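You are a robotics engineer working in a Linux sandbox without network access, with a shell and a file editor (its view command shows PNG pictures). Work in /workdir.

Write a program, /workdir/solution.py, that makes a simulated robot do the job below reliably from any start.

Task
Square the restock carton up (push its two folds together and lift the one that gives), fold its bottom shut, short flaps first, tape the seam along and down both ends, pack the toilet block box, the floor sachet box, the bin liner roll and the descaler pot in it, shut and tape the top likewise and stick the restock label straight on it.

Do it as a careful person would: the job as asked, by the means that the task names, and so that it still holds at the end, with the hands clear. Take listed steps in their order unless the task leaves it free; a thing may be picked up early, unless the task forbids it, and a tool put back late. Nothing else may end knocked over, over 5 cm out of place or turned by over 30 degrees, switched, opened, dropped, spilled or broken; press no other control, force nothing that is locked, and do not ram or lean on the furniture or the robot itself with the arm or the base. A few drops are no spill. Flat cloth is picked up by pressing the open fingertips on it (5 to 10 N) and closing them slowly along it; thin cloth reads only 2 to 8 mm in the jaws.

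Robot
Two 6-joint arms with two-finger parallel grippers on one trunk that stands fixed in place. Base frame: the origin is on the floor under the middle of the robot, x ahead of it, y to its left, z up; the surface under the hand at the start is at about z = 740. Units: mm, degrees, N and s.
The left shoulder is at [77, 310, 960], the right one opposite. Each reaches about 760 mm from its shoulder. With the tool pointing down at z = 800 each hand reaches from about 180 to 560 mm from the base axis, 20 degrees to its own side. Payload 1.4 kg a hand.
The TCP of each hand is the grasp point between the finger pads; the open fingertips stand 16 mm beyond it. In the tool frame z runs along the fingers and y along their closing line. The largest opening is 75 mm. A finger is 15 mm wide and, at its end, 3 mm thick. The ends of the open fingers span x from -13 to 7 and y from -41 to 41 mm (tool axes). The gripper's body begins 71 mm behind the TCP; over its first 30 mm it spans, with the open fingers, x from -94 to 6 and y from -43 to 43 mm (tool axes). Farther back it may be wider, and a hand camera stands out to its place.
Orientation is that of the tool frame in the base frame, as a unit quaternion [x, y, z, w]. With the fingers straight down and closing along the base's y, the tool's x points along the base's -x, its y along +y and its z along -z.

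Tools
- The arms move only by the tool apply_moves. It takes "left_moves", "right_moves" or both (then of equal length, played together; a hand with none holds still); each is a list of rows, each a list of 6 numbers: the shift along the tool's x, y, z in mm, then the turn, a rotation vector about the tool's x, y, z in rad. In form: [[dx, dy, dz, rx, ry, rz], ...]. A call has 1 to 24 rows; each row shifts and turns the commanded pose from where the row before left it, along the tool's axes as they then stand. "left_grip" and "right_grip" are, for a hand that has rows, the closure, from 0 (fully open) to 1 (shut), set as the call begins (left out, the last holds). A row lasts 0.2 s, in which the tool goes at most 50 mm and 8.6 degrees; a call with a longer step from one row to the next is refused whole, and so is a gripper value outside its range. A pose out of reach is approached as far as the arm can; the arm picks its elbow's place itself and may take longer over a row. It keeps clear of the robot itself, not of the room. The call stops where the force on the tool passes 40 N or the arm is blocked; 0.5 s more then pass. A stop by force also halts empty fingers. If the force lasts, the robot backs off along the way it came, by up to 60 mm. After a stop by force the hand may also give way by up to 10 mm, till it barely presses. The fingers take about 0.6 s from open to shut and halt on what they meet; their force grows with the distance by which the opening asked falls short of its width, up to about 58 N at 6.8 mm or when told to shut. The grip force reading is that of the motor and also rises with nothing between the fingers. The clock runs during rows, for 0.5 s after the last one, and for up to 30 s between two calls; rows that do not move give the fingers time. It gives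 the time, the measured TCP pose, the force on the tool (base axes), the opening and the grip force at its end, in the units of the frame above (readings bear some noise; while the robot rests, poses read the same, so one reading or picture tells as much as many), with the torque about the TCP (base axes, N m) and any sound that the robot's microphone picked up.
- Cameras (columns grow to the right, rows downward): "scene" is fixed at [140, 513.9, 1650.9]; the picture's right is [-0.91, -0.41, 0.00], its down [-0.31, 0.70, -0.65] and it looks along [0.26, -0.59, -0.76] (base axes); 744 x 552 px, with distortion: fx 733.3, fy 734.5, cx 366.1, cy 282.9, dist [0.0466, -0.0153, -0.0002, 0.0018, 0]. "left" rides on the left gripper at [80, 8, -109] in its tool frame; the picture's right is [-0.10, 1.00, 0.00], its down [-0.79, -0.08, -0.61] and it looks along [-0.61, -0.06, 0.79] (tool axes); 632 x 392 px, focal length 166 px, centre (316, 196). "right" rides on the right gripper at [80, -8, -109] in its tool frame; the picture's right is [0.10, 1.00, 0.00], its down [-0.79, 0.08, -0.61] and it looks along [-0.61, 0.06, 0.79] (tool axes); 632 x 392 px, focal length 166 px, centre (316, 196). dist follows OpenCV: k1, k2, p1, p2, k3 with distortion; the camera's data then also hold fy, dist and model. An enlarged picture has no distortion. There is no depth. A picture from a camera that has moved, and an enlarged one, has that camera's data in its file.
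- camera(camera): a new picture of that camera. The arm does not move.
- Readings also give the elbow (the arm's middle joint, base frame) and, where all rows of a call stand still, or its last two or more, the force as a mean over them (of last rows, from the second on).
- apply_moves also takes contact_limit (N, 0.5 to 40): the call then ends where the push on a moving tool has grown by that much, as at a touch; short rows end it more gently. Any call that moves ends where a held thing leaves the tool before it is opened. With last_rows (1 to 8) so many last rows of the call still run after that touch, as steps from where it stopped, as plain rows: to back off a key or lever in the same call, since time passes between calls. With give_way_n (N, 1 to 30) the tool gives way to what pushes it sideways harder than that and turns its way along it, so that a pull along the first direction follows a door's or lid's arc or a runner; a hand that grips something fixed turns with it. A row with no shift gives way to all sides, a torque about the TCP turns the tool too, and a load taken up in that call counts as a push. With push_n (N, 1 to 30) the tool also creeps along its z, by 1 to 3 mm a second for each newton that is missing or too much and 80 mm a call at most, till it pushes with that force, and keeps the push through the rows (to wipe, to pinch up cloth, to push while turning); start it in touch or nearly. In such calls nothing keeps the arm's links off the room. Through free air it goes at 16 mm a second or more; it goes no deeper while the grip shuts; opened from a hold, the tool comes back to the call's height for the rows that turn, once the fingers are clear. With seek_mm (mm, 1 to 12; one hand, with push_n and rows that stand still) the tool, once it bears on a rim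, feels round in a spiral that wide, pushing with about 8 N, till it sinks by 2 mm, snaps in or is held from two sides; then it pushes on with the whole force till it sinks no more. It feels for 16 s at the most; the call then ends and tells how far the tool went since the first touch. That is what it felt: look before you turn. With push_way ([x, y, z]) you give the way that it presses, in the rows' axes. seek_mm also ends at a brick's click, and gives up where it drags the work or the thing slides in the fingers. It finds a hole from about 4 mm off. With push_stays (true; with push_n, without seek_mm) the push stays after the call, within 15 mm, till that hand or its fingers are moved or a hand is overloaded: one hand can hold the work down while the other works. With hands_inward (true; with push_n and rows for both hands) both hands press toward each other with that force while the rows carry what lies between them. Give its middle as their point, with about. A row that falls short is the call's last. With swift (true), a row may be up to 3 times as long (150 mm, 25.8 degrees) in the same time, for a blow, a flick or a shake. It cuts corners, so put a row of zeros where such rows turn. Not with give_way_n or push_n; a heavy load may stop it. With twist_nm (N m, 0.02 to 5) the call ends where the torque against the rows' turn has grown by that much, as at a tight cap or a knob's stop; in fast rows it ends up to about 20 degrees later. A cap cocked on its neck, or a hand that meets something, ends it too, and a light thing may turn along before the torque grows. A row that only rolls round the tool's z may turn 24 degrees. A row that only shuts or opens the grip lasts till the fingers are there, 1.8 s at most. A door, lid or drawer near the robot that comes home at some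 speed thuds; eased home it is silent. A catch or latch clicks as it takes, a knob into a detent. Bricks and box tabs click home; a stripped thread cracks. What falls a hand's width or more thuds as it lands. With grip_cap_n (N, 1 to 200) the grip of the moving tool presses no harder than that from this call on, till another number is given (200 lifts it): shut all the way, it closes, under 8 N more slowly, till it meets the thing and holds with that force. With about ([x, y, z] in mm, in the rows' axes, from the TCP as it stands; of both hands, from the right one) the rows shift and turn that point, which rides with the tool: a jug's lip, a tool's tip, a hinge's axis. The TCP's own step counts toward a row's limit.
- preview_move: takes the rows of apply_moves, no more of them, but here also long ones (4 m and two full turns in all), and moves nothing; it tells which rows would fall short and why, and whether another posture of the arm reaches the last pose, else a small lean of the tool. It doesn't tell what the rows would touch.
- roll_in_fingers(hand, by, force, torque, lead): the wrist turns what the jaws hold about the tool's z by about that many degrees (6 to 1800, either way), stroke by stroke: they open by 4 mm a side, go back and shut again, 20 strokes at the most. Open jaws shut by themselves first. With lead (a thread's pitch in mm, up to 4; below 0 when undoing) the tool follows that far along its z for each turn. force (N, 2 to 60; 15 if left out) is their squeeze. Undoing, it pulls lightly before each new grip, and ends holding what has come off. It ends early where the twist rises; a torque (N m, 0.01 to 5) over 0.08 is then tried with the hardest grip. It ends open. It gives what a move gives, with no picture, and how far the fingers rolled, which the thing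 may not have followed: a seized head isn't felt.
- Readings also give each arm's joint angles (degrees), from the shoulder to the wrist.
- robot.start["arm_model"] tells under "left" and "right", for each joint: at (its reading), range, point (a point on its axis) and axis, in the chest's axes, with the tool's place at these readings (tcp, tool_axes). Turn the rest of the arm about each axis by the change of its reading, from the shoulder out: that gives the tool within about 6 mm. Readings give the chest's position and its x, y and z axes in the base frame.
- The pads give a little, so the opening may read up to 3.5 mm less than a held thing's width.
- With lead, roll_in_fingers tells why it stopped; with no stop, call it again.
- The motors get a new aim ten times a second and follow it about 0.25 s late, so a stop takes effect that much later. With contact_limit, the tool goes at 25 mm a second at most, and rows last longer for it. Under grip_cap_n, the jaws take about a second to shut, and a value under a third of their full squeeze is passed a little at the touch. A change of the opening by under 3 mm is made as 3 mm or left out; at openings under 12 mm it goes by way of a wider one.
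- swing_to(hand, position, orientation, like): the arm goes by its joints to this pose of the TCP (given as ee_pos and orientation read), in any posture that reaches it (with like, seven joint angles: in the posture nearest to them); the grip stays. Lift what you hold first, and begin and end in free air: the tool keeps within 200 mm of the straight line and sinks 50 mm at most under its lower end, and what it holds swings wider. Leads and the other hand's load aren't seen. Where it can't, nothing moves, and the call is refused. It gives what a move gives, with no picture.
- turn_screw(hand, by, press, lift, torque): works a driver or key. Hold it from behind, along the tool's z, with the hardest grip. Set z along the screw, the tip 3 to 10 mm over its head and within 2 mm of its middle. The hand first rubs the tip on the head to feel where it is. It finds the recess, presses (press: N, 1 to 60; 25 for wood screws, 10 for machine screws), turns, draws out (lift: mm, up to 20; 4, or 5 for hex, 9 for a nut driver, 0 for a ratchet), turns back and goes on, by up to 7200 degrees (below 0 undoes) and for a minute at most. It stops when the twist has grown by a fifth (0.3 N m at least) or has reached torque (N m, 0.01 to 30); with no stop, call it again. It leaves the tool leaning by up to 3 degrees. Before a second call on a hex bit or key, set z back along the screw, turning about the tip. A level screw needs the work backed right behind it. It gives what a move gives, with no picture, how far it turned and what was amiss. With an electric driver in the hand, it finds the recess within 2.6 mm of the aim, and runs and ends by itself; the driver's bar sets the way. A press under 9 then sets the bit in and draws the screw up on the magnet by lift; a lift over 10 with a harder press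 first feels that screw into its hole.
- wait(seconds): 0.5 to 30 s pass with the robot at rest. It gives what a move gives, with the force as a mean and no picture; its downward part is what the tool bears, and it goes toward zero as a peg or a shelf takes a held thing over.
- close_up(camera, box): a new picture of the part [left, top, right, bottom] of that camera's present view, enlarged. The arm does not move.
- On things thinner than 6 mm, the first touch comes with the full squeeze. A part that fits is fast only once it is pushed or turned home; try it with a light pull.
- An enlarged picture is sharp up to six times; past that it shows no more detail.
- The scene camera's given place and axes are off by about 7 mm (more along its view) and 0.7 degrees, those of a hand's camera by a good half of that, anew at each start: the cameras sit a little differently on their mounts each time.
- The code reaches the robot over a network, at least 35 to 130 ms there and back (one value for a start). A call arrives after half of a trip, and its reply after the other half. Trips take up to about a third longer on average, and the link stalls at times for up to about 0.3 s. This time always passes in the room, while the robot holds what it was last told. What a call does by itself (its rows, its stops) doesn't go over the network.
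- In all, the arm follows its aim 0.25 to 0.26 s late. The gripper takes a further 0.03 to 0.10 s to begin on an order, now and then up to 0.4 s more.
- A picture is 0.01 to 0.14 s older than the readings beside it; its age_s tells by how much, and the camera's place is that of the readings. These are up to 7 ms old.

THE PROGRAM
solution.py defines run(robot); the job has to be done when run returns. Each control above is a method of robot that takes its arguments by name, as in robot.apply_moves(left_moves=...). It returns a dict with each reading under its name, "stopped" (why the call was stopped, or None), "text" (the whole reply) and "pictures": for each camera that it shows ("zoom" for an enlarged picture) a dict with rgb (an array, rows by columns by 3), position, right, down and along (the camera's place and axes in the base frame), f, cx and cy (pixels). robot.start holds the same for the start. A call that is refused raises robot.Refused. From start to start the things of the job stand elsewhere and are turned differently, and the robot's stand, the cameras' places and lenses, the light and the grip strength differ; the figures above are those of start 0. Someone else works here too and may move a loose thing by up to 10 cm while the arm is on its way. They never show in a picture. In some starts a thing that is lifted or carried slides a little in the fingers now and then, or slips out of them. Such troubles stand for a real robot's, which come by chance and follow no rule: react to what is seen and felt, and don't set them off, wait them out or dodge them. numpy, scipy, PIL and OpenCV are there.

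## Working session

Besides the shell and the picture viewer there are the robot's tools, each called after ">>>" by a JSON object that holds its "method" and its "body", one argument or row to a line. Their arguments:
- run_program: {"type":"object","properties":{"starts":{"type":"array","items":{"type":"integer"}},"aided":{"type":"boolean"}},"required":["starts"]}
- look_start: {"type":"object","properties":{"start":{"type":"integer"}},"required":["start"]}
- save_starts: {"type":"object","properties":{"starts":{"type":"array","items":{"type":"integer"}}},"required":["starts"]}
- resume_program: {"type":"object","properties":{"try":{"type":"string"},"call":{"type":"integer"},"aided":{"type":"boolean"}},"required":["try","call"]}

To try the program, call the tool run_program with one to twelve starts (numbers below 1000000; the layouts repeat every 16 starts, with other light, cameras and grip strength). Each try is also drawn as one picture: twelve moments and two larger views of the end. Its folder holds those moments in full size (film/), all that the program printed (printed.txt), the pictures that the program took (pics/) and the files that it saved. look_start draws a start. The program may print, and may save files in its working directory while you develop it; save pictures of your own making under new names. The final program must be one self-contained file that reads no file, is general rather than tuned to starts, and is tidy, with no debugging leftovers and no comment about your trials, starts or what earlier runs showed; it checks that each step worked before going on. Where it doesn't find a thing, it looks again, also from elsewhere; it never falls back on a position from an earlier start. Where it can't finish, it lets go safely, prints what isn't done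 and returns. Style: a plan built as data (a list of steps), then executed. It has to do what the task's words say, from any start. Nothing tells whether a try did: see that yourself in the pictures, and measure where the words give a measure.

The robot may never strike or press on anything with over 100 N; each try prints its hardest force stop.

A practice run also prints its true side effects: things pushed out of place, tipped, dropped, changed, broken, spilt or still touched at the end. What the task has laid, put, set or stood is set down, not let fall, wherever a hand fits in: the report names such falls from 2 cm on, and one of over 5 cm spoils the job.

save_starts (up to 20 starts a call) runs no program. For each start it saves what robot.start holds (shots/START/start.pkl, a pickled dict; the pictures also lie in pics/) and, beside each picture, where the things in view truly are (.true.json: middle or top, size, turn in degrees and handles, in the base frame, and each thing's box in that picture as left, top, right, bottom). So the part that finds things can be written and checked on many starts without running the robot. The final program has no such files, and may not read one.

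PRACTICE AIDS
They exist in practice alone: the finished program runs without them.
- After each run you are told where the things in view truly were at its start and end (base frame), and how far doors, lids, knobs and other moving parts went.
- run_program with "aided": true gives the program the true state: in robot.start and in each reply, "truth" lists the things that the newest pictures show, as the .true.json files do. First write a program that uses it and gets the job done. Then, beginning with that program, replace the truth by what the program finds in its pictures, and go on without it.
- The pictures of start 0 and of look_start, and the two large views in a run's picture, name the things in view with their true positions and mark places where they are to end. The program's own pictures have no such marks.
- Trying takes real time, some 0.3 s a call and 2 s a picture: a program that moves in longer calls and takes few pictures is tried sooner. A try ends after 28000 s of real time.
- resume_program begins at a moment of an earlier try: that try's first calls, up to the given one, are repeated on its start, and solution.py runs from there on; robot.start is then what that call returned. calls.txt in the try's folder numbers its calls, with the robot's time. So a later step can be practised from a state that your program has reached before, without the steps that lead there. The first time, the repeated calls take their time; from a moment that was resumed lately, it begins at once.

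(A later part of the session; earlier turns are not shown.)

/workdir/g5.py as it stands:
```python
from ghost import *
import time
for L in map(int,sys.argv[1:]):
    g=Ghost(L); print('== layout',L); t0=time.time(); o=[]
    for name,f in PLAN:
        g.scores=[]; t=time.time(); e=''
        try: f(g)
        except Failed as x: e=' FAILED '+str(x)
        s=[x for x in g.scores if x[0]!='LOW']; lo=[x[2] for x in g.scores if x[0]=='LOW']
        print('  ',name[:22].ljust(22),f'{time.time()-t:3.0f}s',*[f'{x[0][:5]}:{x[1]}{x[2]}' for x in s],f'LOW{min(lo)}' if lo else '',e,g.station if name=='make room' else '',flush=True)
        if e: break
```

```bash
cd /workdir && wc -l core.py sight.py carton.py scene.py job.py devjob.py ghost.py g5.py && cat core.py
```

```text
  400 core.py
  344 sight.py
  138 carton.py
  280 scene.py
  484 job.py
   97 devjob.py
   28 ghost.py
   11 g5.py
 1782 total
import cv2
import numpy as np
from scipy import ndimage, optimize, sparse, spatial
from scipy.spatial.transform import Rotation

UP = np.array([0.0, 0.0, 1.0])
NONE = np.zeros(3)
TABLE = 740.0


class Failed(Exception):
    """A step did not work."""


# ---------------------------------------------------------------- geometry

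def unit(v):
    v = np.asarray(v, float)
    return v / np.linalg.norm(v, axis=-1, keepdims=True)


def cos(deg):
    return np.cos(np.radians(deg))


def sin(deg):
    return np.sin(np.radians(deg))


def wrap(deg, period=360):
    return (deg + period / 2) % period - period / 2


def level(heading):
    """Horizontal unit vector(s) with this heading."""
    return np.stack([cos(heading), sin(heading), 0.0 * np.asarray(heading)], -1)


def heading(v):
    return np.degrees(np.arctan2(v[..., 1], v[..., 0]))


def spin(axis, deg):
    """Rotation matrices about an axis."""
    vectors = unit(axis) * np.radians(deg)[..., None]
    return Rotation.from_rotvec(vectors.reshape(-1, 3)).as_matrix().reshape(vectors.shape + (3,))


def axes(z, x):
    """Rotation whose z is given and whose x is as near as can be to the one given."""
    z, x = np.broadcast_arrays(unit(z), x)
    y = unit(np.cross(z, x))
    return np.stack([np.cross(y, z), y, z], -1)


def leaning(head, tilt, roll):
    """Fingers down, then leaning by `tilt` toward the heading `head`, rolled about their own line."""
    return spin(UP, head) @ spin([0, -1, 0], tilt) @ np.diag([-1.0, 1, -1]) @ spin(UP, roll)


def grid(*values):
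    return [v.ravel() for v in np.meshgrid(*values, indexing='ij')]


def pose(point, R=np.eye(3), at=NONE):
    """Pose(s) with orientation R that put the local point `at` on `point`."""
    origin = point - (R @ np.asarray(at, float)[..., None])[..., 0]
    T = np.zeros(origin.shape[:-1] + (4, 4))
    T[..., :3, :3], T[..., :3, 3], T[..., 3, 3] = R, origin, 1
    return T


def place(T, points):
    return np.asarray(points, float) @ np.swapaxes(T[..., :3, :3], -1, -2) + (
        T[..., :3, 3] if np.ndim(points) == 1 else T[..., None, :3, 3])


def shifted(T, by):
    return pose(T[..., :3, 3] + by, T[..., :3, :3])


def step(A, B):
    """Shift and rotation vector that lead from pose A to pose B, in A's axes."""
    D = np.linalg.inv(A) @ B
    return np.r_[D[:3, 3], Rotation.from_matrix(D[:3, :3]).as_rotvec()]


def motion(steps):
    """Pose(s) for a shift and a rotation vector."""
    return pose(steps[..., :3], Rotation.from_rotvec(steps[..., 3:]).as_matrix())


def between(A, B, t):
    return A @ motion(step(A, B) * t)


def pieces(A, B, mm, deg):
    """How many steps of this length and angle it takes from A to B."""
    s = step(A, B)
    return int(np.ceil(max(np.linalg.norm(s[:3]) / mm, np.degrees(np.linalg.norm(s[3:])) / deg, 1)))


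def block(T, size, centre=NONE):
    """An obstacle: a box of this size about a point of the frame T."""
    return place(T, centre), T[:3, :3], np.asarray(size) / 2


def clearance(centres, radii, obstacles):
    """Smallest gap between spheres and obstacles, which are blocks or (centres, radii) of spheres."""
    c = centres.astype(np.float32)
    gap = np.full(c.shape[:-1], 999, np.float32)
    for obstacle in obstacles:
        parts = [np.asarray(part, np.float32) for part in obstacle]
        if len(parts) == 3:
            d = np.abs((c - parts[0]) @ parts[1]) - parts[2]
            out = np.maximum(d, 0)
            deep = np.maximum(np.maximum(d[..., 0], d[..., 1]), d[..., 2])
            gap = np.minimum(gap, np.sqrt(np.einsum('...i,...i', out, out)) + np.minimum(deep, 0))
        else:
            d = (c * c).sum(-1)[..., None] - 2 * c @ parts[0].T + (parts[0] ** 2).sum(-1)
            gap = np.minimum(gap, (np.sqrt(np.maximum(d, 0)) - parts[1]).min(-1))
    return (gap - radii).min(-1)


# ---------------------------------------------------------------- arms

LOW = np.array([-148, -88, 2, -88, 2, -118.0])
HIGH = np.array([173, 118, 175, 88, 178, 118.0])
UPPER, FORE, FORE_BEND, WRIST, HAND, HAND_ASIDE = 264.0, 252.3, 13.76, 73.8, 166.4, 44.2
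FRICTION = np.array([0.26, 0.72, 0.5, 0.45, 0.45, 0.35])        # degrees by which a joint trails
STIFFNESS = np.array([80, 80, 80, 11.5, 11.5, 11.0])            # N m per radian
SWEEP = np.array([8, 8, 6, 4, 3, 2.5])                          # mm that a degree sweeps
TIP = np.array([-1.0, 0.0, 13.0])
FINGER = [(-4, 12, 3), (2, 12, 3), (-14, 0, 4), (2, 0, 4), (-23, -10, 5), (2, -10, 5), (-31, -20, 6.5),
          (-14, -20, 6.5), (1, -20, 6.5), (-42, -30, 8.5), (0, -30, 8.5), (-54, -40, 11), (-28, -40, 11),
          (-1, -40, 11), (-80, -60, 16), (-44, -60, 16), (-6, -60, 16)]
TRUNK = block(pose([0, 0, 895]), (250, 800, 40))
NOTHING = np.zeros((0, 4))


def stances(apart=12):
    """Orientations of a hand, evenly spread from pointing down to a little above level."""
    head, tilt = np.transpose([(head, tilt) for tilt in range(0, 100, apart)
                               for head in np.linspace(0, 360, int(360 / apart * sin(tilt)) + 1, endpoint=False)])
    return (leaning(head, tilt, 0.0)[:, None] @ spin(UP, np.arange(0, 360, apart))).reshape(-1, 3, 3)


STANCES = stances()
TURNS, NEIGHBOURS = spatial.cKDTree(STANCES.reshape(-1, 9)).query(STANCES.reshape(-1, 9), 20)
TURNS = 8 * TURNS ** 2


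class Arm:
    """Shape, kinematics and state of one arm. Poses are true ones: the readings, corrected."""

    def __init__(self, name):
        self.name, self.side = name, 1 if name == 'left' else -1
        self.offset, self.base, self.lens = np.zeros(6), np.zeros(3), np.eye(4)
        self.held, self.weight = NOTHING, (0.0, NONE)
        self.point, self.push, self.lead = TIP, NONE, np.zeros(6)
        self.read = self.sent = self.aim = self.width = self.force = self.tint = self.eye = self.focal = None

    def links(self, q, true=True):
        """Shoulder, elbow, wrist joints and tool pose for these joint angles."""
        out, across = level(-self.side * q[..., 0]), level(90 - self.side * q[..., 0])

        def along(deg):
            return sin(deg)[..., None] * out + cos(deg)[..., None] * UP

        pitch, yaw, roll = q[..., 1:4].sum(-1), self.side * (q[..., 4:5] - 90), -self.side * q[..., 5:6]
        shoulder = np.array([60, 300 * self.side, 960]) + self.base * true + 20 * out
        elbow = shoulder + UPPER * along(q[..., 1])
        knuckle = elbow + FORE * along(q[..., 1] + q[..., 2] - FORE_BEND)
        wrist = knuckle + WRIST * along(pitch)
        z, n = along(pitch) * cos(yaw) + across * sin(yaw), along(pitch - 90)
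        x = -n * cos(roll) - np.cross(z, n) * sin(roll)
        return shoulder, elbow, knuckle, wrist, pose(wrist + HAND * z + HAND_ASIDE * x, axes(z, x))

    def tool(self, q, true=True):
        return self.links(q, true)[-1]

    def joints(self, T, true=True):
        """Joint angles for tool poses, and how far inside their ranges they are."""
        x, z = T[..., :3, 0], T[..., :3, 2]
        w = T[..., :3, 3] - HAND * z - HAND_ASIDE * x - [60, 300 * self.side, 960] - self.base * true
        turn = heading(w)
        pitch = np.degrees(np.arctan2((z * level(turn)).sum(-1), z[..., 2]))
        pitch = wrap(pitch - 110) + 110
        yaw = np.degrees(np.arcsin(np.clip((z * level(turn + 90)).sum(-1), -1, 1)))
        r = np.hypot(w[..., 0], w[..., 1]) - 20 - WRIST * sin(pitch)
        h = w[..., 2] - WRIST * cos(pitch)
        span = np.hypot(r, h)
        bend = np.degrees(np.arccos(np.clip((span ** 2 - UPPER ** 2 - FORE ** 2) / (2 * UPPER * FORE), -1, 1)))
        lift = np.degrees(np.arctan2(r, h) - np.arctan2(FORE * sin(bend), UPPER + FORE * cos(bend)))
        m = cos(pitch)[..., None] * level(turn) - sin(pitch)[..., None] * UP
        roll = np.degrees(np.arctan2((np.cross(m, x) * z).sum(-1), (m * x).sum(-1)))
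        q = np.stack([-self.side * turn, lift, bend + FORE_BEND, pitch - lift - bend - FORE_BEND,
                      90 + self.side * yaw, -self.side * roll], -1)
        room = np.minimum(q - LOW - self.offset.clip(0), HIGH + self.offset.clip(None, 0) - q).min(-1)
        return q, np.minimum(room, (UPPER + FORE - span) / 1.5)

    @property
    def q(self):
        return self.read + self.offset

    @property
    def now(self):
        return self.tool(self.q)

    @property
    def tip(self):
        return place(self.now, TIP)

    def flex(self, q, force, at):
        """Degrees by which the joints give when the tool's point `at` exerts this force."""
        points = place(self.tool(q + np.r_[np.zeros((1, 6)), np.eye(6) * 0.01]), at)
        return np.degrees((points[1:] - points[0]) @ force / np.radians(10) / STIFFNESS)

    def strength(self, way):
        """The hardest push that way for which the joints need not give so far that the arm counts as blocked."""
        give = step(self.now, self.tool(self.q + self.flex(self.q, 20 * way, self.point)))
        return 20 * min(132 / np.linalg.norm(give[:3]), 0.44 / np.linalg.norm(give[3:]))

    def hand(self, width=None, bare=0):
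        """Spheres (x, y, z, r) that fill the gripper and its load, less `bare` mm of the fingertips."""
        half = (self.width if width is None else width) / 2
        balls = [(x, s * (half + min(r * (0.5 if z > 5 else 0.9), 10)), z, r)
                 for x, z, r in FINGER for s in (1, -1) if z <= 15 - bare]
        balls += [(x, y, -82, 22) for x in (-76, -44, -12) for y in (-22, 22)]
        balls += [(-44, 0, -112, 31), (-44, 0, -140, 31), (87, 8 * self.side, -123, 21)]
        balls += [(x, 8 * self.side, -127, 9) for x in (10, 35, 58)]
        return np.r_[balls, self.held]

    def spheres(self, q, hand):
        shoulder, elbow, knuckle, wrist, T = self.links(q)
        out = level(-self.side * q[..., 0])
        over_elbow, over_wrist = (sin(pitch) * UP - cos(pitch) * out
                                  for pitch in (q[..., 1:3].sum(-1)[..., None], q[..., 1:4].sum(-1)[..., None]))
        bend, motor = elbow + 60 * over_elbow, wrist + 70 * over_wrist
        limbs = [shoulder + (elbow - shoulder) * t for t in (0.4, 0.7, 1)]
        limbs += [bend + (knuckle - bend) * t for t in (0.1, 0.3, 0.5, 0.75, 1)]
        limbs += [(knuckle + motor) / 2, motor, wrist]
        centres = np.concatenate([np.stack(limbs, -2), place(T, hand[:, :3])], -2)
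        return centres, np.r_[45, 45, 50, 48, 42, 40, 38, 42, 40, 40, 38, hand[:, 3]]

    def body(self, T=None, width=None, berth=32):
        """The arm as an obstacle, where it is or with its tool at T."""
        centres, radii = self.spheres(self.q if T is None else self.joints(T)[0], self.hand(width))
        more = np.where(radii >= 16, berth, radii)
        more[len(radii) - len(self.held):] = 10
        return centres, radii + more

    def rate(self, tracks, obstacles, hand):
        """Score candidate tracks (N, K, 4, 4) by joint room and by clearance; 0 is just feasible.

        `obstacles` holds one list for each of the K moments."""
        q, room = self.joints(tracks)
        jump = np.abs(np.diff(q, axis=1)).max((1, 2), initial=0)
        room = np.minimum(room.min(1), 70 - jump)
        gap = np.full(len(tracks), 25.0)
        for k in np.argsort(np.abs(np.linspace(-1, 1, tracks.shape[1])))[::-1]:
            alive = (room > 0) & (gap > -10)
            if alive.any():
                gap[alive] = np.minimum(gap[alive], clearance(*self.spheres(q[alive, k], hand), obstacles[k]))
        return np.minimum(room / 15, np.where(room > 0, gap / 12, -1))

    def stroke(self, points, obstacles, hand, liking=0):
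        """Poses that lead the fingertip through the points, turning the hand as little as room allows."""
        tracks = pose(np.asarray(points)[:, None], STANCES, TIP)
        scores = np.array([self.rate(T[:, None], [near], hand) for T, near in zip(tracks, obstacles)])
        costs = np.where(scores > 0, 1 / scores.clip(0.02, 1.5) ** 2, 1e4 - scores) - liking
        total, back = costs[0], []
        for cost in costs[1:]:
            ways = total[NEIGHBOURS] + TURNS
            back.append(NEIGHBOURS[np.arange(len(ways)), ways.argmin(1)])
            total = ways.min(1) + cost
        picks = [total.argmin()]
        for before in back[::-1]:
            picks.insert(0, before[picks[0]])
        moments = np.arange(len(picks))
        return tracks[moments, picks], scores[moments, picks].min()

    def route(self, goal, obstacles, hand, want=25):
        """Tool poses along a free way through joint space, found on a random road map."""
        ends = np.array([self.joints(self.aim)[0], self.joints(goal)[0]])
        tight = clearance(*self.spheres(ends, hand), obstacles) - 3
        random = np.random.default_rng(0)

        def free(q):
            away = np.linalg.norm((q[:, None] - ends) * SWEEP, axis=-1)
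            return clearance(*self.spheres(q, hand), obstacles) >= (tight + away / 12).min(1).clip(None, want)

        def line(a, b, mm):
            return np.linspace(a, b, int(np.linalg.norm((b - a) * SWEEP) / mm) + 2)

        for count in (0, 200, 600):
            about = ends[0] + random.uniform(-0.5, 1.5, (count, 1)).clip(0, 1) * (ends[1] - ends[0])
            nodes = about + random.normal(size=(count, 6)) * random.uniform(15, 170, (count, 1)) / SWEEP
            nodes = nodes.clip(LOW + [8, 8, 35, 10, 14, 10], HIGH - [8, 8, 8, 10, 14, 10])
            nodes = np.r_[ends, nodes[free(nodes) & (np.abs(self.joints(self.tool(nodes))[0] - nodes) < 1).all(1)]]
            cost = np.linalg.norm((nodes[:, None] - nodes) * SWEEP, axis=-1) + 40
            good = set()
            for _ in range(400):
                before = sparse.csgraph.dijkstra(cost, indices=1, return_predecessors=True)[1]
                if before[0] < 0:
                    break
                chain = [0]
                while chain[-1] != 1:
                    chain.append(before[chain[-1]])
                for edge in zip(chain, chain[1:]):
                    if edge not in good and not free(line(*nodes[list(edge)], 14)).all():
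                        cost[edge] = cost[edge[::-1]] = 0
                        break
                    good.add(edge)
                else:
                    way = [line(nodes[a], nodes[b], 30)[1:] for a, b in zip(chain, chain[1:])]
                    return list(self.tool(np.concatenate(way)))
        raise Failed(f'no free way for the {self.name} arm')


class Rig:
    """Moves the soft arms along true poses, leading the joints by their friction and their load."""

    def __init__(self, robot):
        self.robot, self.heard = robot, ''
        self.left, self.right = self.arms = Arm('left'), Arm('right')
        self.take(robot.start)
        for arm in self.arms:
            self.rest(arm)

    def take(self, reply):
        for arm in self.arms:
            if arm.name + '_ee_pos' in reply:
                R = Rotation.from_quat(reply[arm.name + '_orientation']).as_matrix()
                arm.read = arm.joints(pose(reply[arm.name + '_ee_pos'], R), true=False)[0]
                arm.width = reply[arm.name + '_gripper_width']
                arm.force = np.array(reply[arm.name + '_contact_force'])
        return reply

    def other(self, arm):
        return self.right if arm is self.left else self.left

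    @staticmethod
    def rest(arm):
        arm.aim, arm.sent, arm.lead, arm.push = arm.now, arm.tool(arm.read, true=False), np.zeros(6), NONE

    def move(self, tracks, push=None, width=None, mm=32, deg=6, **options):
        """Lead the arms together through their poses, ramping to the given pushes (N)."""
        push, width, self.heard = push or {}, width or {}, ''
        tracks = {arm: np.r_[[arm.aim], np.reshape(track, (-1, 4, 4))] for arm, track in tracks.items()}
        legs = len(next(iter(tracks.values()))) - 1
        pushes = {arm: np.r_[[arm.push], push[arm]] if np.ndim(push.get(arm)) == 2
                  else np.linspace(arm.push, push.get(arm, arm.push), legs + 1) for arm in tracks}
        counts = [max(max(pieces(*tracks[arm][k:k + 2], mm, deg), int(np.ptp(pushes[arm][k:k + 2], axis=0).max() / 2))
                      for arm in tracks) for k in range(legs)]
        plans = {arm: self.commands(arm, tracks[arm], pushes[arm], counts) for arm in tracks}
        rows = [{arm: plan[0] for arm, plan in plans.items()}]
        for k in range(1, sum(counts) + 1):
            n = max(pieces(plan[k - 1][0], plan[k][0], 48, 8.3) for plan in plans.values())
            rows += [{arm: (between(plan[k - 1][0], plan[k][0], (i + 1) / n), *plan[k][1:])
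                      for arm, plan in plans.items()} for i in range(n)]
        for first in range(0, len(rows) - 1, 24):
            part, call = rows[first:first + 25], dict(options)
            for arm in tracks:
                call[arm.name + '_moves'] = [step(a[arm][0], b[arm][0]).tolist() for a, b in zip(part, part[1:])]
                if arm in width:
                    call[arm.name + '_grip'] = 1 - width[arm] / 75
                arm.sent, arm.aim, arm.lead, arm.push = part[-1][arm]
            reply = self.take(self.robot.apply_moves(**call))
            self.heard += ' '.join(line for line in reply['text'].splitlines() if 'heard' in line)
            if reply['stopped'] or 'out of reach' in reply['text']:
                for arm in tracks:
                    self.rest(arm)
                raise Failed(f"the robot stopped: {reply['stopped'] or 'a pose was out of reach'}")

    @staticmethod
    def commands(arm, track, pushes, counts):
        """(pose to send, true aim, friction lead, push) for each row of a track."""
        aims = [between(track[k], track[k + 1], (i + 1) / n) for k, n in enumerate(counts) for i in range(n)]
        forces = np.concatenate([np.linspace(pushes[k], pushes[k + 1], n + 1)[1:] for k, n in enumerate(counts)])
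        qs, room = arm.joints(np.array([arm.aim] + aims))
        if room[1:].min() < min(room[0], 0) - 4:
            raise Failed(f'a pose is out of reach of the {arm.name} arm')
        plan = [(arm.sent, arm.aim, arm.lead, arm.push)]
        for aim, q, moved, force in zip(aims, qs[1:], np.diff(qs, axis=0), forces):
            lead = np.clip(plan[-1][2] + 2 * moved, -FRICTION, FRICTION)
            give = arm.flex(q, force, arm.point) + arm.flex(q, UP * arm.weight[0], arm.weight[1])
            order = np.clip(q - arm.offset + lead + give, LOW + 0.3, HIGH - 0.3)
            plan.append((arm.tool(order, true=False), aim, lead, force))
        return plan

    def go(self, arm, track, push=None, width=None, **options):
        self.move({arm: track}, None if push is None else {arm: np.asarray(push, float)},
                  None if width is None else {arm: width}, **options)

    def travel(self, arm, goal, obstacles, width=None):
        """Go to a pose through free air."""
        hand = np.r_[arm.hand(), arm.hand(width)] if width is not None else arm.hand()
        way = arm.route(goal, [*obstacles, TRUNK, self.other(arm).body(berth=45)], hand)
        self.go(arm, way, push=NONE, width=width, mm=40, deg=7)
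```

```bash
cd /workdir && cat carton.py scene.py
```

```text
from sight import *
from typing import NamedTuple
# ---------------------------------------------------------------- the carton
LONG, WIDE, FLAP, BOARD, TOP = 240.0, 170.0, 85.0, 4.0, 53.0
INSIDE = -44.0
UPRIGHT, ON_FLAPS = TABLE + TOP, TABLE + 136      # heights of its middle
STATION = np.array([445, -130])     # where both arms work best on it
FOLDING, PACKING, TAPING = 75, 77, 112      # its seam's turns from the line to the right shoulder
LABEL_PLACE = pose([0, 25, TOP + 3], spin(UP, 180))
STRAIGHT, SHUT = (0, 0, 0, 0), (90, 90, 90, 90)
TABLE_TOP = np.array([325.0, 600.0])
RIM = (46.5, 46.5, 51.0, 51.0)      # creases of the flaps, from the middle of the walls


def carton(T, upper=(0, 0, 0, 0), lower=(0, 0, 0, 0), corner=90):
    """The opened carton as blocks. T lies in its middle, x along the seam, z toward the `upper` flaps,
    whose angles (0 straight, 90 shut) are given in the order +x, -x, +y, -y."""
    blocks = []
    for k, out in enumerate(level(np.array([corner - 90, corner + 90, 90, -90]))):
        middle = (-1) ** k * (level(0) * LONG if k < 2 else level(corner) * WIDE) / 2
        length = WIDE if k < 2 else LONG
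        blocks.append(block(T @ pose(middle, axes(UP, out)), (BOARD, length + BOARD, 2 * RIM[k])))
        for way, angle in ((UP, upper[k]), (-UP, lower[k])):
            along = cos(angle) * way - sin(angle) * out
            frame = pose(middle + way * RIM[k], axes(along, cos(angle) * out + sin(angle) * way))
            blocks.append(block(T @ frame, (BOARD, length - 6, FLAP), UP * FLAP / 2))
    return blocks


def carton_model(T, upper, lower, corner):
    """The look of the opened carton, lying or standing on the table as T says."""
    blocks = carton(np.eye(4), upper, lower, corner)
    faces = [centre + rectangle(-y, y, -z, z, side * x)[:, [2, 0, 1]] @ R.T for centre, R, (x, y, z) in blocks for side in (-1, 1)]
    x, y = grid(*[np.arange(-210, 211, 35)] * 2)
    ground = place(np.linalg.inv(T), np.c_[T[0, 3] + x, T[1, 3] + y, 0 * x + TABLE])
    ground = ground[clearance(ground[:, None], 0, blocks) < 110]
    return Model(faces, [('card', np.concatenate([filled(face)[::2] for face in faces])), ('table', ground)], blocks)


FLOOR = block(pose([500, 0, TABLE - 500]), (3000, 3000, 1000))
GUN = np.array([(0, 0, c, 12) for c in (-17, 0, 17)] + [(-12, 22, c, 7) for c in (-20, 20)]
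               + [(a, b, c, 14) for a, b in ((-25, 8), (-50, 14)) for c in (-15, 15)]
               + [(-105 + 25 * cos(t), 59 + 25 * sin(t), 0, 33) for t in range(0, 360, 60)]
               + [(a, 33.5, 0, 18) for a in (-175, -200, -225, -255, -280)], float)
HANDLE = np.array([-235, 33.5, 0])
GUN_MIDDLE = np.array([-130, 45, 0])


def gun_grip(along, lean, flip):
    """The tool on the handle, in the gun's frame (x to the roller, y to the roll's side); flip 1 has the camera ahead."""
    return pose([along, HANDLE[1], 0], axes([sin(lean), 0, -cos(lean)], [flip, 0, 0]))


TAPING_GRIP = gun_grip(-195, 12, 1)


def gun_pose(box, x, z, gam, cant=0):
    x, z, gam = np.asarray(x, float), np.asarray(z) + TOP, np.asarray(gam, float)
    R = spin(UP, cant) @ spin([0, 1, 0], gam) @ np.array([[1, 0, 0], [0, 0, 1.], [0, -1, 0]])
    return box @ pose(np.stack([x, 0 * gam, z], -1), R)


class Good(NamedTuple):
    size: tuple
    slot: tuple         # its place in the carton
    turns: tuple        # the ways in which it may lie there


GOODS = {'toilet block box': Good((100, 52, 40), (50, -36), (0, 180)),
         'floor sachet box': Good((85, 48, 36), (-58, -38), (-14, 0, 14, 166, 180, 194)),
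         'bin liner roll': Good((120, 44, 36), (42, 26), (0, 180)),
         'descaler pot': Good((52, 52, 41), (-62, 27), tuple(range(0, 360, 20)))}


class Load(NamedTuple):
    balls: np.ndarray   # spheres that fill it
    width: float        # between the jaws
    squeeze: float
    weight: float
    middle: np.ndarray


def balls(length, width, height):
    x, y = grid(np.linspace(-1, 1, 4) * (length - height) / 2, np.array([-1, 1]) * (width - height) / 2)
    return np.c_[x, y, 0 * x, 0 * x + height / 2]


LOADS = {'tape gun': Load(GUN, 22, 200, 4.2, GUN_MIDDLE),
         **{name: Load(balls(*good.size), good.size[1], 25, 1.0, NONE) for name, good in GOODS.items()}}


def packet(size, colour):
    """A printed box with a coloured stripe along one side of its top."""
    x, y, z = np.array(size) / 2
    sides = np.array([[(a, b, z), (a, b, -z)] for a in (-x, x) for b in (-y, y)])
    return Model([rectangle(-x, x, -y, y, z), rectangle(-x, x, y - 15, y, z), rectangle(-x, x, -y, y, -z), *sides],
                 [(colour, filled(rectangle(-x, x, y - 15, y, z))), ('white', filled(rectangle(-x, x, -y, y - 15, z)))],
                 [block(np.eye(4), size)])


def slanted(outline):
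    return outline @ spin([1, 0, 0], 54).T


FOLD_A, FOLD_B, FOLD_C = 120.0, -120.0, -290.0      # along the flat carton: left fold, hinge under it, right fold
LABEL, FEEDER = rectangle(-45.5, 45.5, -57, 57, 0), rectangle(-59, 59, -33, 85, -1)
LEAFLET = slanted(rectangle(-210, 210, -164, 164, 0))
MODELS = {
    'toilet block box': packet(GOODS['toilet block box'].size, 'blue'),
    'floor sachet box': packet(GOODS['floor sachet box'].size, 'green'),
    'bin liner roll': Model([rectangle(-59, 59, -22, 22, 0), *[np.array([(x, -14, 13), (x, 0, 18), (x, 14, 13)]) for x in (-30, 30)]],
                            [('yellow', filled(rectangle(-30, 30, -18, 18, 10))),
                             *[('dark', filled(rectangle(x, x + 28, -18, 18, 10))[::2]) for x in (-60, 32)]]),
    'descaler pot': Model([circle(0, 0, 26, 20.5)], [('red', filled(circle(0, 0, 26, 20.5))), ('red', filled(circle(0, 0, 26, 17)))]),
    'label': Model([LABEL, FEEDER[1:]], [('white', filled(LABEL)), ('dark', dotted(FEEDER[1:] * 0.92, 16)[0])]),
    'tape gun': Model([circle(-105, 59, 54, 24), circle(-105, 59, 37, 26), rectangle(-295, -175, 22.5, 44.5, 16), circle(0, 0, 12, 27)],
                      [('red', filled(circle(-105, 59, 37, 26))), ('orange', circle(-105, 59, 46, 24)),
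                       ('red', filled(rectangle(-295, -175, 22.5, 44.5, 16))), ('dark', circle(0, 0, 6, 27)[::3])]),
    'flat carton': Model([rectangle(FOLD_C, -53, -136, 136, 10), rectangle(-47, FOLD_A, -131.5, 131.5, 8)],
                         [('card', filled(rectangle(FOLD_C, FOLD_A, -134, 134, 8))),
                          ('table', dotted(rectangle(FOLD_C - 18, FOLD_A + 18, -152, 152, 0), 70)[0])]),
    'table': Model([rectangle(-325, 325, -600, 600, 0)], [('table', dotted(rectangle(-300, 300, -570, 570, 0), 90)[0])]),
    'leaflet': Model([LEAFLET], [('white', dotted(LEAFLET * 0.95, 50)[0]), ('table', dotted(LEAFLET[:2] - [0, 25, 0], 50)[0])])}

SOLIDS = {  # size, centre and slant of the blocks that fill each thing
    **{name: [(good.size, NONE, 0)] for name, good in GOODS.items()},
    'label': [((120, 118, 75), (0, 26, -38.5), 0), ((91, 26, 1), (0, -45, -1), 0)],
    'tape gun': [((104, 104, 50), (-105, 59, -4), 0), ((125, 24, 44), (-235, 33.5, -7), 0), ((64, 40, 54), (-20, 8, -2), 0)],
    'flat carton': [((410, 270, 9), (-85, 0, 2), 0)],
    'leaflet': [((424, 332, 60), (0, 0, -31), 54)],
    'table': [((100, 3000, 2000), (385, 0, 0), 0)]}
SEARCH = {  # where a thing is sought at first: middle, heading, and how far off each may be
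    'table': ((580, -260, TABLE), -15, (160, 200), 40),
    'leaflet': ((680, -300, TABLE + 132.6), -100, (240, 280), 50),
    'label': ((660, 50, LABEL_HEIGHT), -100, (180, 260), 80),
    'tape gun': ((500, -600, TABLE + 29), 0, (330, 220), 70),
    'flat carton': ((440, -150, TABLE + 2), 85, (180, 220), 70),
    **{name: ((460, 130, TABLE + good.size[2] / 2), 0, (280, 300), 180 * (good.size[0] > good.size[1])) for name, good in GOODS.items()}}
from carton import *



class Scene(Sight):
    """The robot with what it knows of the things on the table."""

    def __init__(self, robot):
        super().__init__(robot)
        self.at, self.packed = {}, {}
        self.station = self.gun_home = None
        self.upper = self.lower = (0, 0, 0, 0)
        self.corner = 90

    @property
    def box(self):
        return self.at['carton']

    @box.setter
    def box(self, T):
        self.at['carton'] = T

    def room(self, *but):
        """The table and all things on it but the opened carton and those named, as obstacles."""
        return [FLOOR] + [block(T @ pose(NONE, spin([1, 0, 0], slant)), size, centre) for name, T in self.at.items()
                          if name not in but for size, centre, slant in SOLIDS.get(name, ())]

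    def shape(self, T=None, upper=None):
        if 'carton' not in self.at:
            return []
        return carton(self.box if T is None else T, self.upper if upper is None else upper, self.lower, self.corner)

    def model(self, name):
        return carton_model(self.box, self.upper, self.lower, self.corner) if name == 'carton' else MODELS[name]

    def locate(self, name, views, reach, swing):
        """Fit a thing to the views, near where it is thought to be; False if they do not bear it out."""
        others = self.room(name)[1:] + (self.shape() if name != 'carton' else [])
        T, shares = self.model(name).fit(views, self.at[name], reach, swing, others)
        self.sighted(name, views, T, shares)
        good = shares[0] > 0.35 and shares[1] > 0.15 if name in ('table', 'carton') else shares[0] > 0.55 and shares[1] > 0.25
        if good:
            self.at[name] = T
        return good

    def outline(self, name):
        return place(self.at[name], self.model(name).edges[::3])

    def look(self, name, reach=30, swing=12, arms=None):
        """Bring a camera to a thing and find it; if need be from other sides and farther afield."""
        rays, views = [], []
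        for attempt in range(4):
            points = self.outline(name)
            far = 150 + 0.55 * np.ptp(points, axis=0).max() + 0.5 * reach
            plans = {arm: self.lookout(arm, points.mean(0), far, self.room() + self.shape(), rays) for arm in arms or self.arms}
            arm = max(plans, key=lambda arm: plans[arm][2])
            if plans[arm][2] > -5:
                rays.append(plans[arm][1])
                self.travel(arm, plans[arm][0], self.room() + self.shape())
            views = views[-2:] + self.glance(points, reach)
            if views and self.locate(name, views, reach, swing):
                return
            reach, swing = max(reach, 130), max(swing, 45)
        raise Failed(f'the {name} is not to be found')

    def confirm(self, name, arms=None):
        """Glance at a thing from where the hands are. Returns the small motion by which it is off its former place."""
        before = self.at[name]
        views = self.glance(self.outline(name), arms=arms)
        if not (views and self.locate(name, views, 14, 6)):
            self.look(name, 130, 45, arms)
            raise Failed(f'the {name} was not where it had been')
        return self.at[name] @ np.linalg.inv(before)

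    def take_stock(self):
        """Calibrate the arms and find all things."""
        views = self.survey()
        for name, (middle, turn, reach, swing) in SEARCH.items():
            self.at[name] = pose(np.array(middle), spin(UP, turn))
            if not self.locate(name, views[::2] if name in GOODS else views, reach, swing):
                self.look(name, max(reach), swing)


    def best(self, arm, tracks, obstacles, hand, what, liking=0):
        """The track with the most room, of candidates (N, K, 4, 4) with a list of obstacles for each moment."""
        scores = arm.rate(tracks, [[TRUNK, *self.room(), *more] for more in obstacles], hand)
        k = np.argmax(np.where(scores > 0, scores + liking, scores - 9))
        self.note(what, arm.name, 'score', scores[k], 'room', arm.joints(tracks[k])[1].min().round(), 'z', tracks[k, 0, :3, 2].round(1))
        if scores[k] <= 0:
            raise Failed(f'the {arm.name} hand cannot reach to {what}')
        return tracks[k]

    def stroke(self, arm, points, obstacles, hand, what, liking=0):
        track, score = arm.stroke(points, [[TRUNK, *self.room(), *more] for more in obstacles], hand, liking)
        self.note(what, arm.name, 'score', score, 'z', track[0, :3, 2].round(1), track[-1, :3, 2].round(1))
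        if score <= 0:
            raise Failed(f'the {arm.name} hand cannot reach to {what}')
        return track

    def reach(self, arm, goal, width=None, but=None):
        self.travel(arm, goal, self.room(but) + self.shape(), width)

    def park(self, arm):
        if arm.side * arm.tip[1] < 380 or arm.tip[2] < 950:
            self.reach(arm, pose([300, 450 * arm.side, 1000], leaning(20 * arm.side, 15, 0)))

    def settle(self, arm, point):
        """Make up for the joints' friction, till the tool's working point is at this place."""
        for _ in range(2):
            miss = point - place(arm.now, arm.point)
            if np.abs(miss).max() > 0.8:
                self.go(arm, shifted(arm.aim, miss.clip(-6, 6)))

    def inside(self, points):
        """How far points lie inside the table's edges."""
        return (TABLE_TOP - np.abs(place(np.linalg.inv(self.at['table']), points)[..., :2])).min(-1)

    def facing(self, spot, height, turn):
        """The upright carton at a spot, its seam turned this far from the line to the right shoulder."""
        return pose([*spot[:2], height], spin(UP, heading(spot[:2] - np.array([60, -300])) + turn))


class Carrying(Scene):
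    """Picking things up and setting them down."""

    @staticmethod
    def grips(name):
        """Poses of the tool, in a thing's frame, in which the jaws take it by its sides, and how handy they are."""
        if name == 'tape gun':
            lean, flip = grid(np.arange(15, 51, 7), [1, -1])
            return np.array([gun_grip(-200, *pair) for pair in zip(lean, flip)]), -lean / 300
        length, width, height = GOODS[name].size
        offsets, turns = (np.linspace(-1, 1, 5), [0, 180]) if length > width else ([0], np.arange(0, 360, 20))
        along, lean, turn = grid(np.multiply(offsets, 0.35 * (length - width)), np.arange(-48, 49, 8), turns)
        points = np.c_[along, 0 * along, 0 * along + height / 2 - 12]
        return pose(points, spin(UP, turn) @ leaning(0, lean, 0)), -np.abs(along) / 80 - np.abs(lean) / 300

    def on_table(self, arm, name, spots, grips):
        """Scores of coming down on a thing at these spots in these grips."""
        down = (spots[:, None] @ grips).reshape(-1, 4, 4)
        return arm.rate(np.stack([shifted(down, 60 * UP), down], 1), [[TRUNK, *self.room(name), *self.shape()]] * 2,
                        arm.hand(LOADS[name].width + 22)).reshape(len(spots), -1)

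    def free_spots(self, name, xs, ys, turns, keep_out):
        """Poses in which a thing could lie on the table, clear of all else."""
        x, y, turn = grid(xs, ys, turns)
        spots = pose(np.c_[x, y, 0 * x + self.at[name][2, 3]], spin(UP, turn))
        balls = LOADS[name].balls
        body = place(spots, balls[:, :3])
        clear = clearance(body, balls[:, 3], self.room(name)[1:] + self.shape()) > 28
        return spots[clear & (clearance(body, balls[:, 3], keep_out) > 5) & ((self.inside(body) - balls[:, 3]).min(1) > 10)]

    def transfer(self, name, spots, worth, arms):
        """The best way to bring a thing to one of these spots: its score, the arm, the grip and the spot."""
        grips, liking = self.grips(name)
        order = np.argsort(-worth)[:80]
        ways = [(-1, None, None, None)]
        for arm in arms if len(spots) else ():
            picks = self.on_table(arm, name, self.at[name][None], grips)[0]
            ks = np.argsort(-picks.clip(None, 1) - liking)[:24]
            both = np.minimum(self.on_table(arm, name, spots[order], grips[ks]), picks[ks]).clip(None, 1)
            least = np.minimum(both, worth[order, None])
            i, k = np.unravel_index(np.argmax(least + (both + worth[order, None]) / 4 + liking[ks]), both.shape)
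            ways.append((least[i, k], arm, grips[ks[k]], spots[order[i]]))
        return max(ways, key=lambda way: way[0])

    def fetch(self, name, arm, grip):
        """Take a thing and lift it."""
        load = LOADS[name]
        self.reach(arm, shifted(self.at[name] @ grip, 65 * UP), min(load.width + 34, 75))
        self.confirm(name, [arm])
        down = self.at[name] @ grip
        self.go(arm, [shifted(down, 45 * UP), down], width=min(load.width + 24, 75), mm=12)
        self.go(arm, down, width=0, grip_cap_n=load.squeeze)
        self.watch('gripped', 400, self.at[name][:3, 3])
        if abs(arm.width - load.width + 2) > 6:
            raise Failed(f'the {name} is not in the jaws')
        inside = np.linalg.inv(grip)
        arm.held, arm.weight = np.c_[place(inside, load.balls[:, :3]), load.balls[:, 3]], (load.weight, place(inside, load.middle))
        del self.at[name]
        self.go(arm, shifted(down, 60 * UP), mm=15)

    def set_down(self, name, arm, grip, way, opening=24):
        """Lower a held thing along tool poses, let it go and draw back the same way."""
        self.reach(arm, way[0])
        self.go(arm, [*way[1:-1], shifted(way[-1], 25 * UP)], mm=18)
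        self.go(arm, way[-1], mm=9)
        arm.held, arm.weight, arm.point = NOTHING, (0.0, NONE), TIP
        self.go(arm, way[-1])
        self.watch('lowered', 400, way[-1][:3, 3])
        self.go(arm, way[-1], width=min(LOADS[name].width + opening, 75), grip_cap_n=200)
        self.at[name] = way[-1] @ np.linalg.inv(grip)
        self.go(arm, way[-2::-1], mm=18)

    def carry(self, name, score, arm, grip, spot):
        self.note('carry', name, 'score', score, *(() if arm is None else (arm.name, spot[:2, 3].round(), round(heading(spot[:3, 0])))))
        if score <= 0:
            raise Failed(f'there is no place to put the {name}')
        self.park(self.other(arm))
        self.fetch(name, arm, grip)
        self.set_down(name, arm, grip, [shifted(spot @ grip, 65 * UP), spot @ grip])

    def in_carton(self, arm, name, grips, box):
        """Tracks that lower a good in these grips to its place in the carton, and their scores."""
        (_, width, height), (x, y), turns = GOODS[name]
        turn, cant, top = grid(turns, [0, 5, 10], [0, 20, 40])
        foot = [x, y, INSIDE] + np.outer(sin(cant) * width / 2, UP)
        spots = box @ pose(foot, spin([1, 0, 0], cant * np.sign(y)) @ spin(UP, turn), -UP * height / 2)
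        down = spots[:, None] @ grips
        middle = box[:3, 3] - place(box, [x, y, 0])
        outward = np.cross(box[:3, 3] - [60, 300 * arm.side, box[2, 3]], UP)
        levels = (215, 0.5, 1), (165, 0.5, 0.6), (110, 0.3, 0.1), (55, 0.05, 0), (0, 0, 0)
        tracks = np.stack([pose(down[..., :3, 3] + rise * UP + inward * middle, spin(outward, part * top)[:, None] @ down[..., :3, :3])
                           for rise, inward, part in levels], 2)
        obstacles = [[TRUNK, *self.room(name, 'flat carton'), *carton(box, (-9,) * 4, SHUT)]] * len(levels)
        scores = arm.rate(tracks.reshape(-1, len(levels), 4, 4), obstacles, arm.hand(width + 6)).reshape(len(spots), -1)
        best = (scores - cant[:, None] / 100 - top[:, None] / 400).argmax(0), np.arange(len(grips))
        return tracks[best], scores[best] + 0.15

    def staging(self, name, box, keep_out):
        """The best way to bring a good to a free spot from where one hand can put it in the carton."""
        grips, (length, width, _) = self.grips(name)[0], GOODS[name].size
        spots = self.free_spots(name, np.arange(260, 640, 45), np.arange(-140, 420, 45), np.arange(0, 180 if length > width else 1, 20), keep_out)
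        onward = np.full(len(spots), -1.0)
        for arm in self.arms:
            scores = self.in_carton(arm, name, grips, box)[1]
            ks = np.argsort(-scores)[:16]
            if len(spots) and scores.max() > 0:
                onward = np.maximum(onward, np.minimum(self.on_table(arm, name, spots, grips[ks]), scores[ks]).max(1))
        return self.transfer(name, spots, onward, self.arms)

    def packing(self, name):
        """The best way to bring a good straight into the carton: its score, the arm, the grip and the track."""
        grips, liking = self.grips(name)
        ways = []
        for arm in self.arms:
            tracks, scores = self.in_carton(arm, name, grips, self.box)
            scores = np.minimum(scores, self.on_table(arm, name, self.at[name][None], grips)[0])
            k = np.argmax(scores + liking)
            ways.append((scores[k], arm, grips[k], tracks[k]))
        return max(ways, key=lambda way: way[0])

    def pack(self):
        while loose := [name for name in GOODS if name in self.at]:
            ways = {name: self.packing(name) for name in loose}
            name = max(ways, key=lambda name: ways[name][0])
            score, arm, grip, track = ways[name]
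            if score < 0.3:
                detours = {name: self.staging(name, self.box, []) for name in loose}
                other = max(detours, key=lambda name: detours[name][0])
                if detours[other][0] > score + 0.1 or score <= 0:
                    self.carry(other, *detours[other])
                    continue
            self.note('pack', name, 'score', score, arm.name)
            self.park(self.other(arm))
            self.fetch(name, arm, grip)
            self.set_down(name, arm, grip, track, 7)
            self.packed[name] = self.at.pop(name)
            self.watch('packed')

    def ready_gun(self):
        """Lay the tape gun so that the right hand can take it in the grip that it needs for taping."""
        name, right = 'tape gun', self.right
        self.gun_home = self.at[name]
        if self.on_table(right, name, self.gun_home[None], TAPING_GRIP[None]).max() < 0.6:
            spots = self.free_spots(name, np.arange(300, 720, 30), np.arange(-660, -300, 30), np.arange(-20, 90, 10), self.keep_out(45))
            worth = self.on_table(right, name, spots, TAPING_GRIP[None])[:, 0].clip(None, 1)
            worth -= np.linalg.norm(place(spots, GUN_MIDDLE) - place(self.gun_home, GUN_MIDDLE), axis=1) / 600
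            self.carry(name, *self.transfer(name, spots, worth, [right]))

    def return_gun(self):
        name = 'tape gun'
        if np.linalg.norm(place(self.at[name], GUN[:, :3]) - place(self.gun_home, GUN[:, :3]), axis=1).max() > 25:
            self.carry(name, *self.transfer(name, self.gun_home[None], np.ones(1), [self.right]))

    def keep_out(self, more=0):
        """The room that the carton needs about its station."""
        return [(np.array([[*self.station, TABLE + 20]]), np.array([195.0 + more]))]
```

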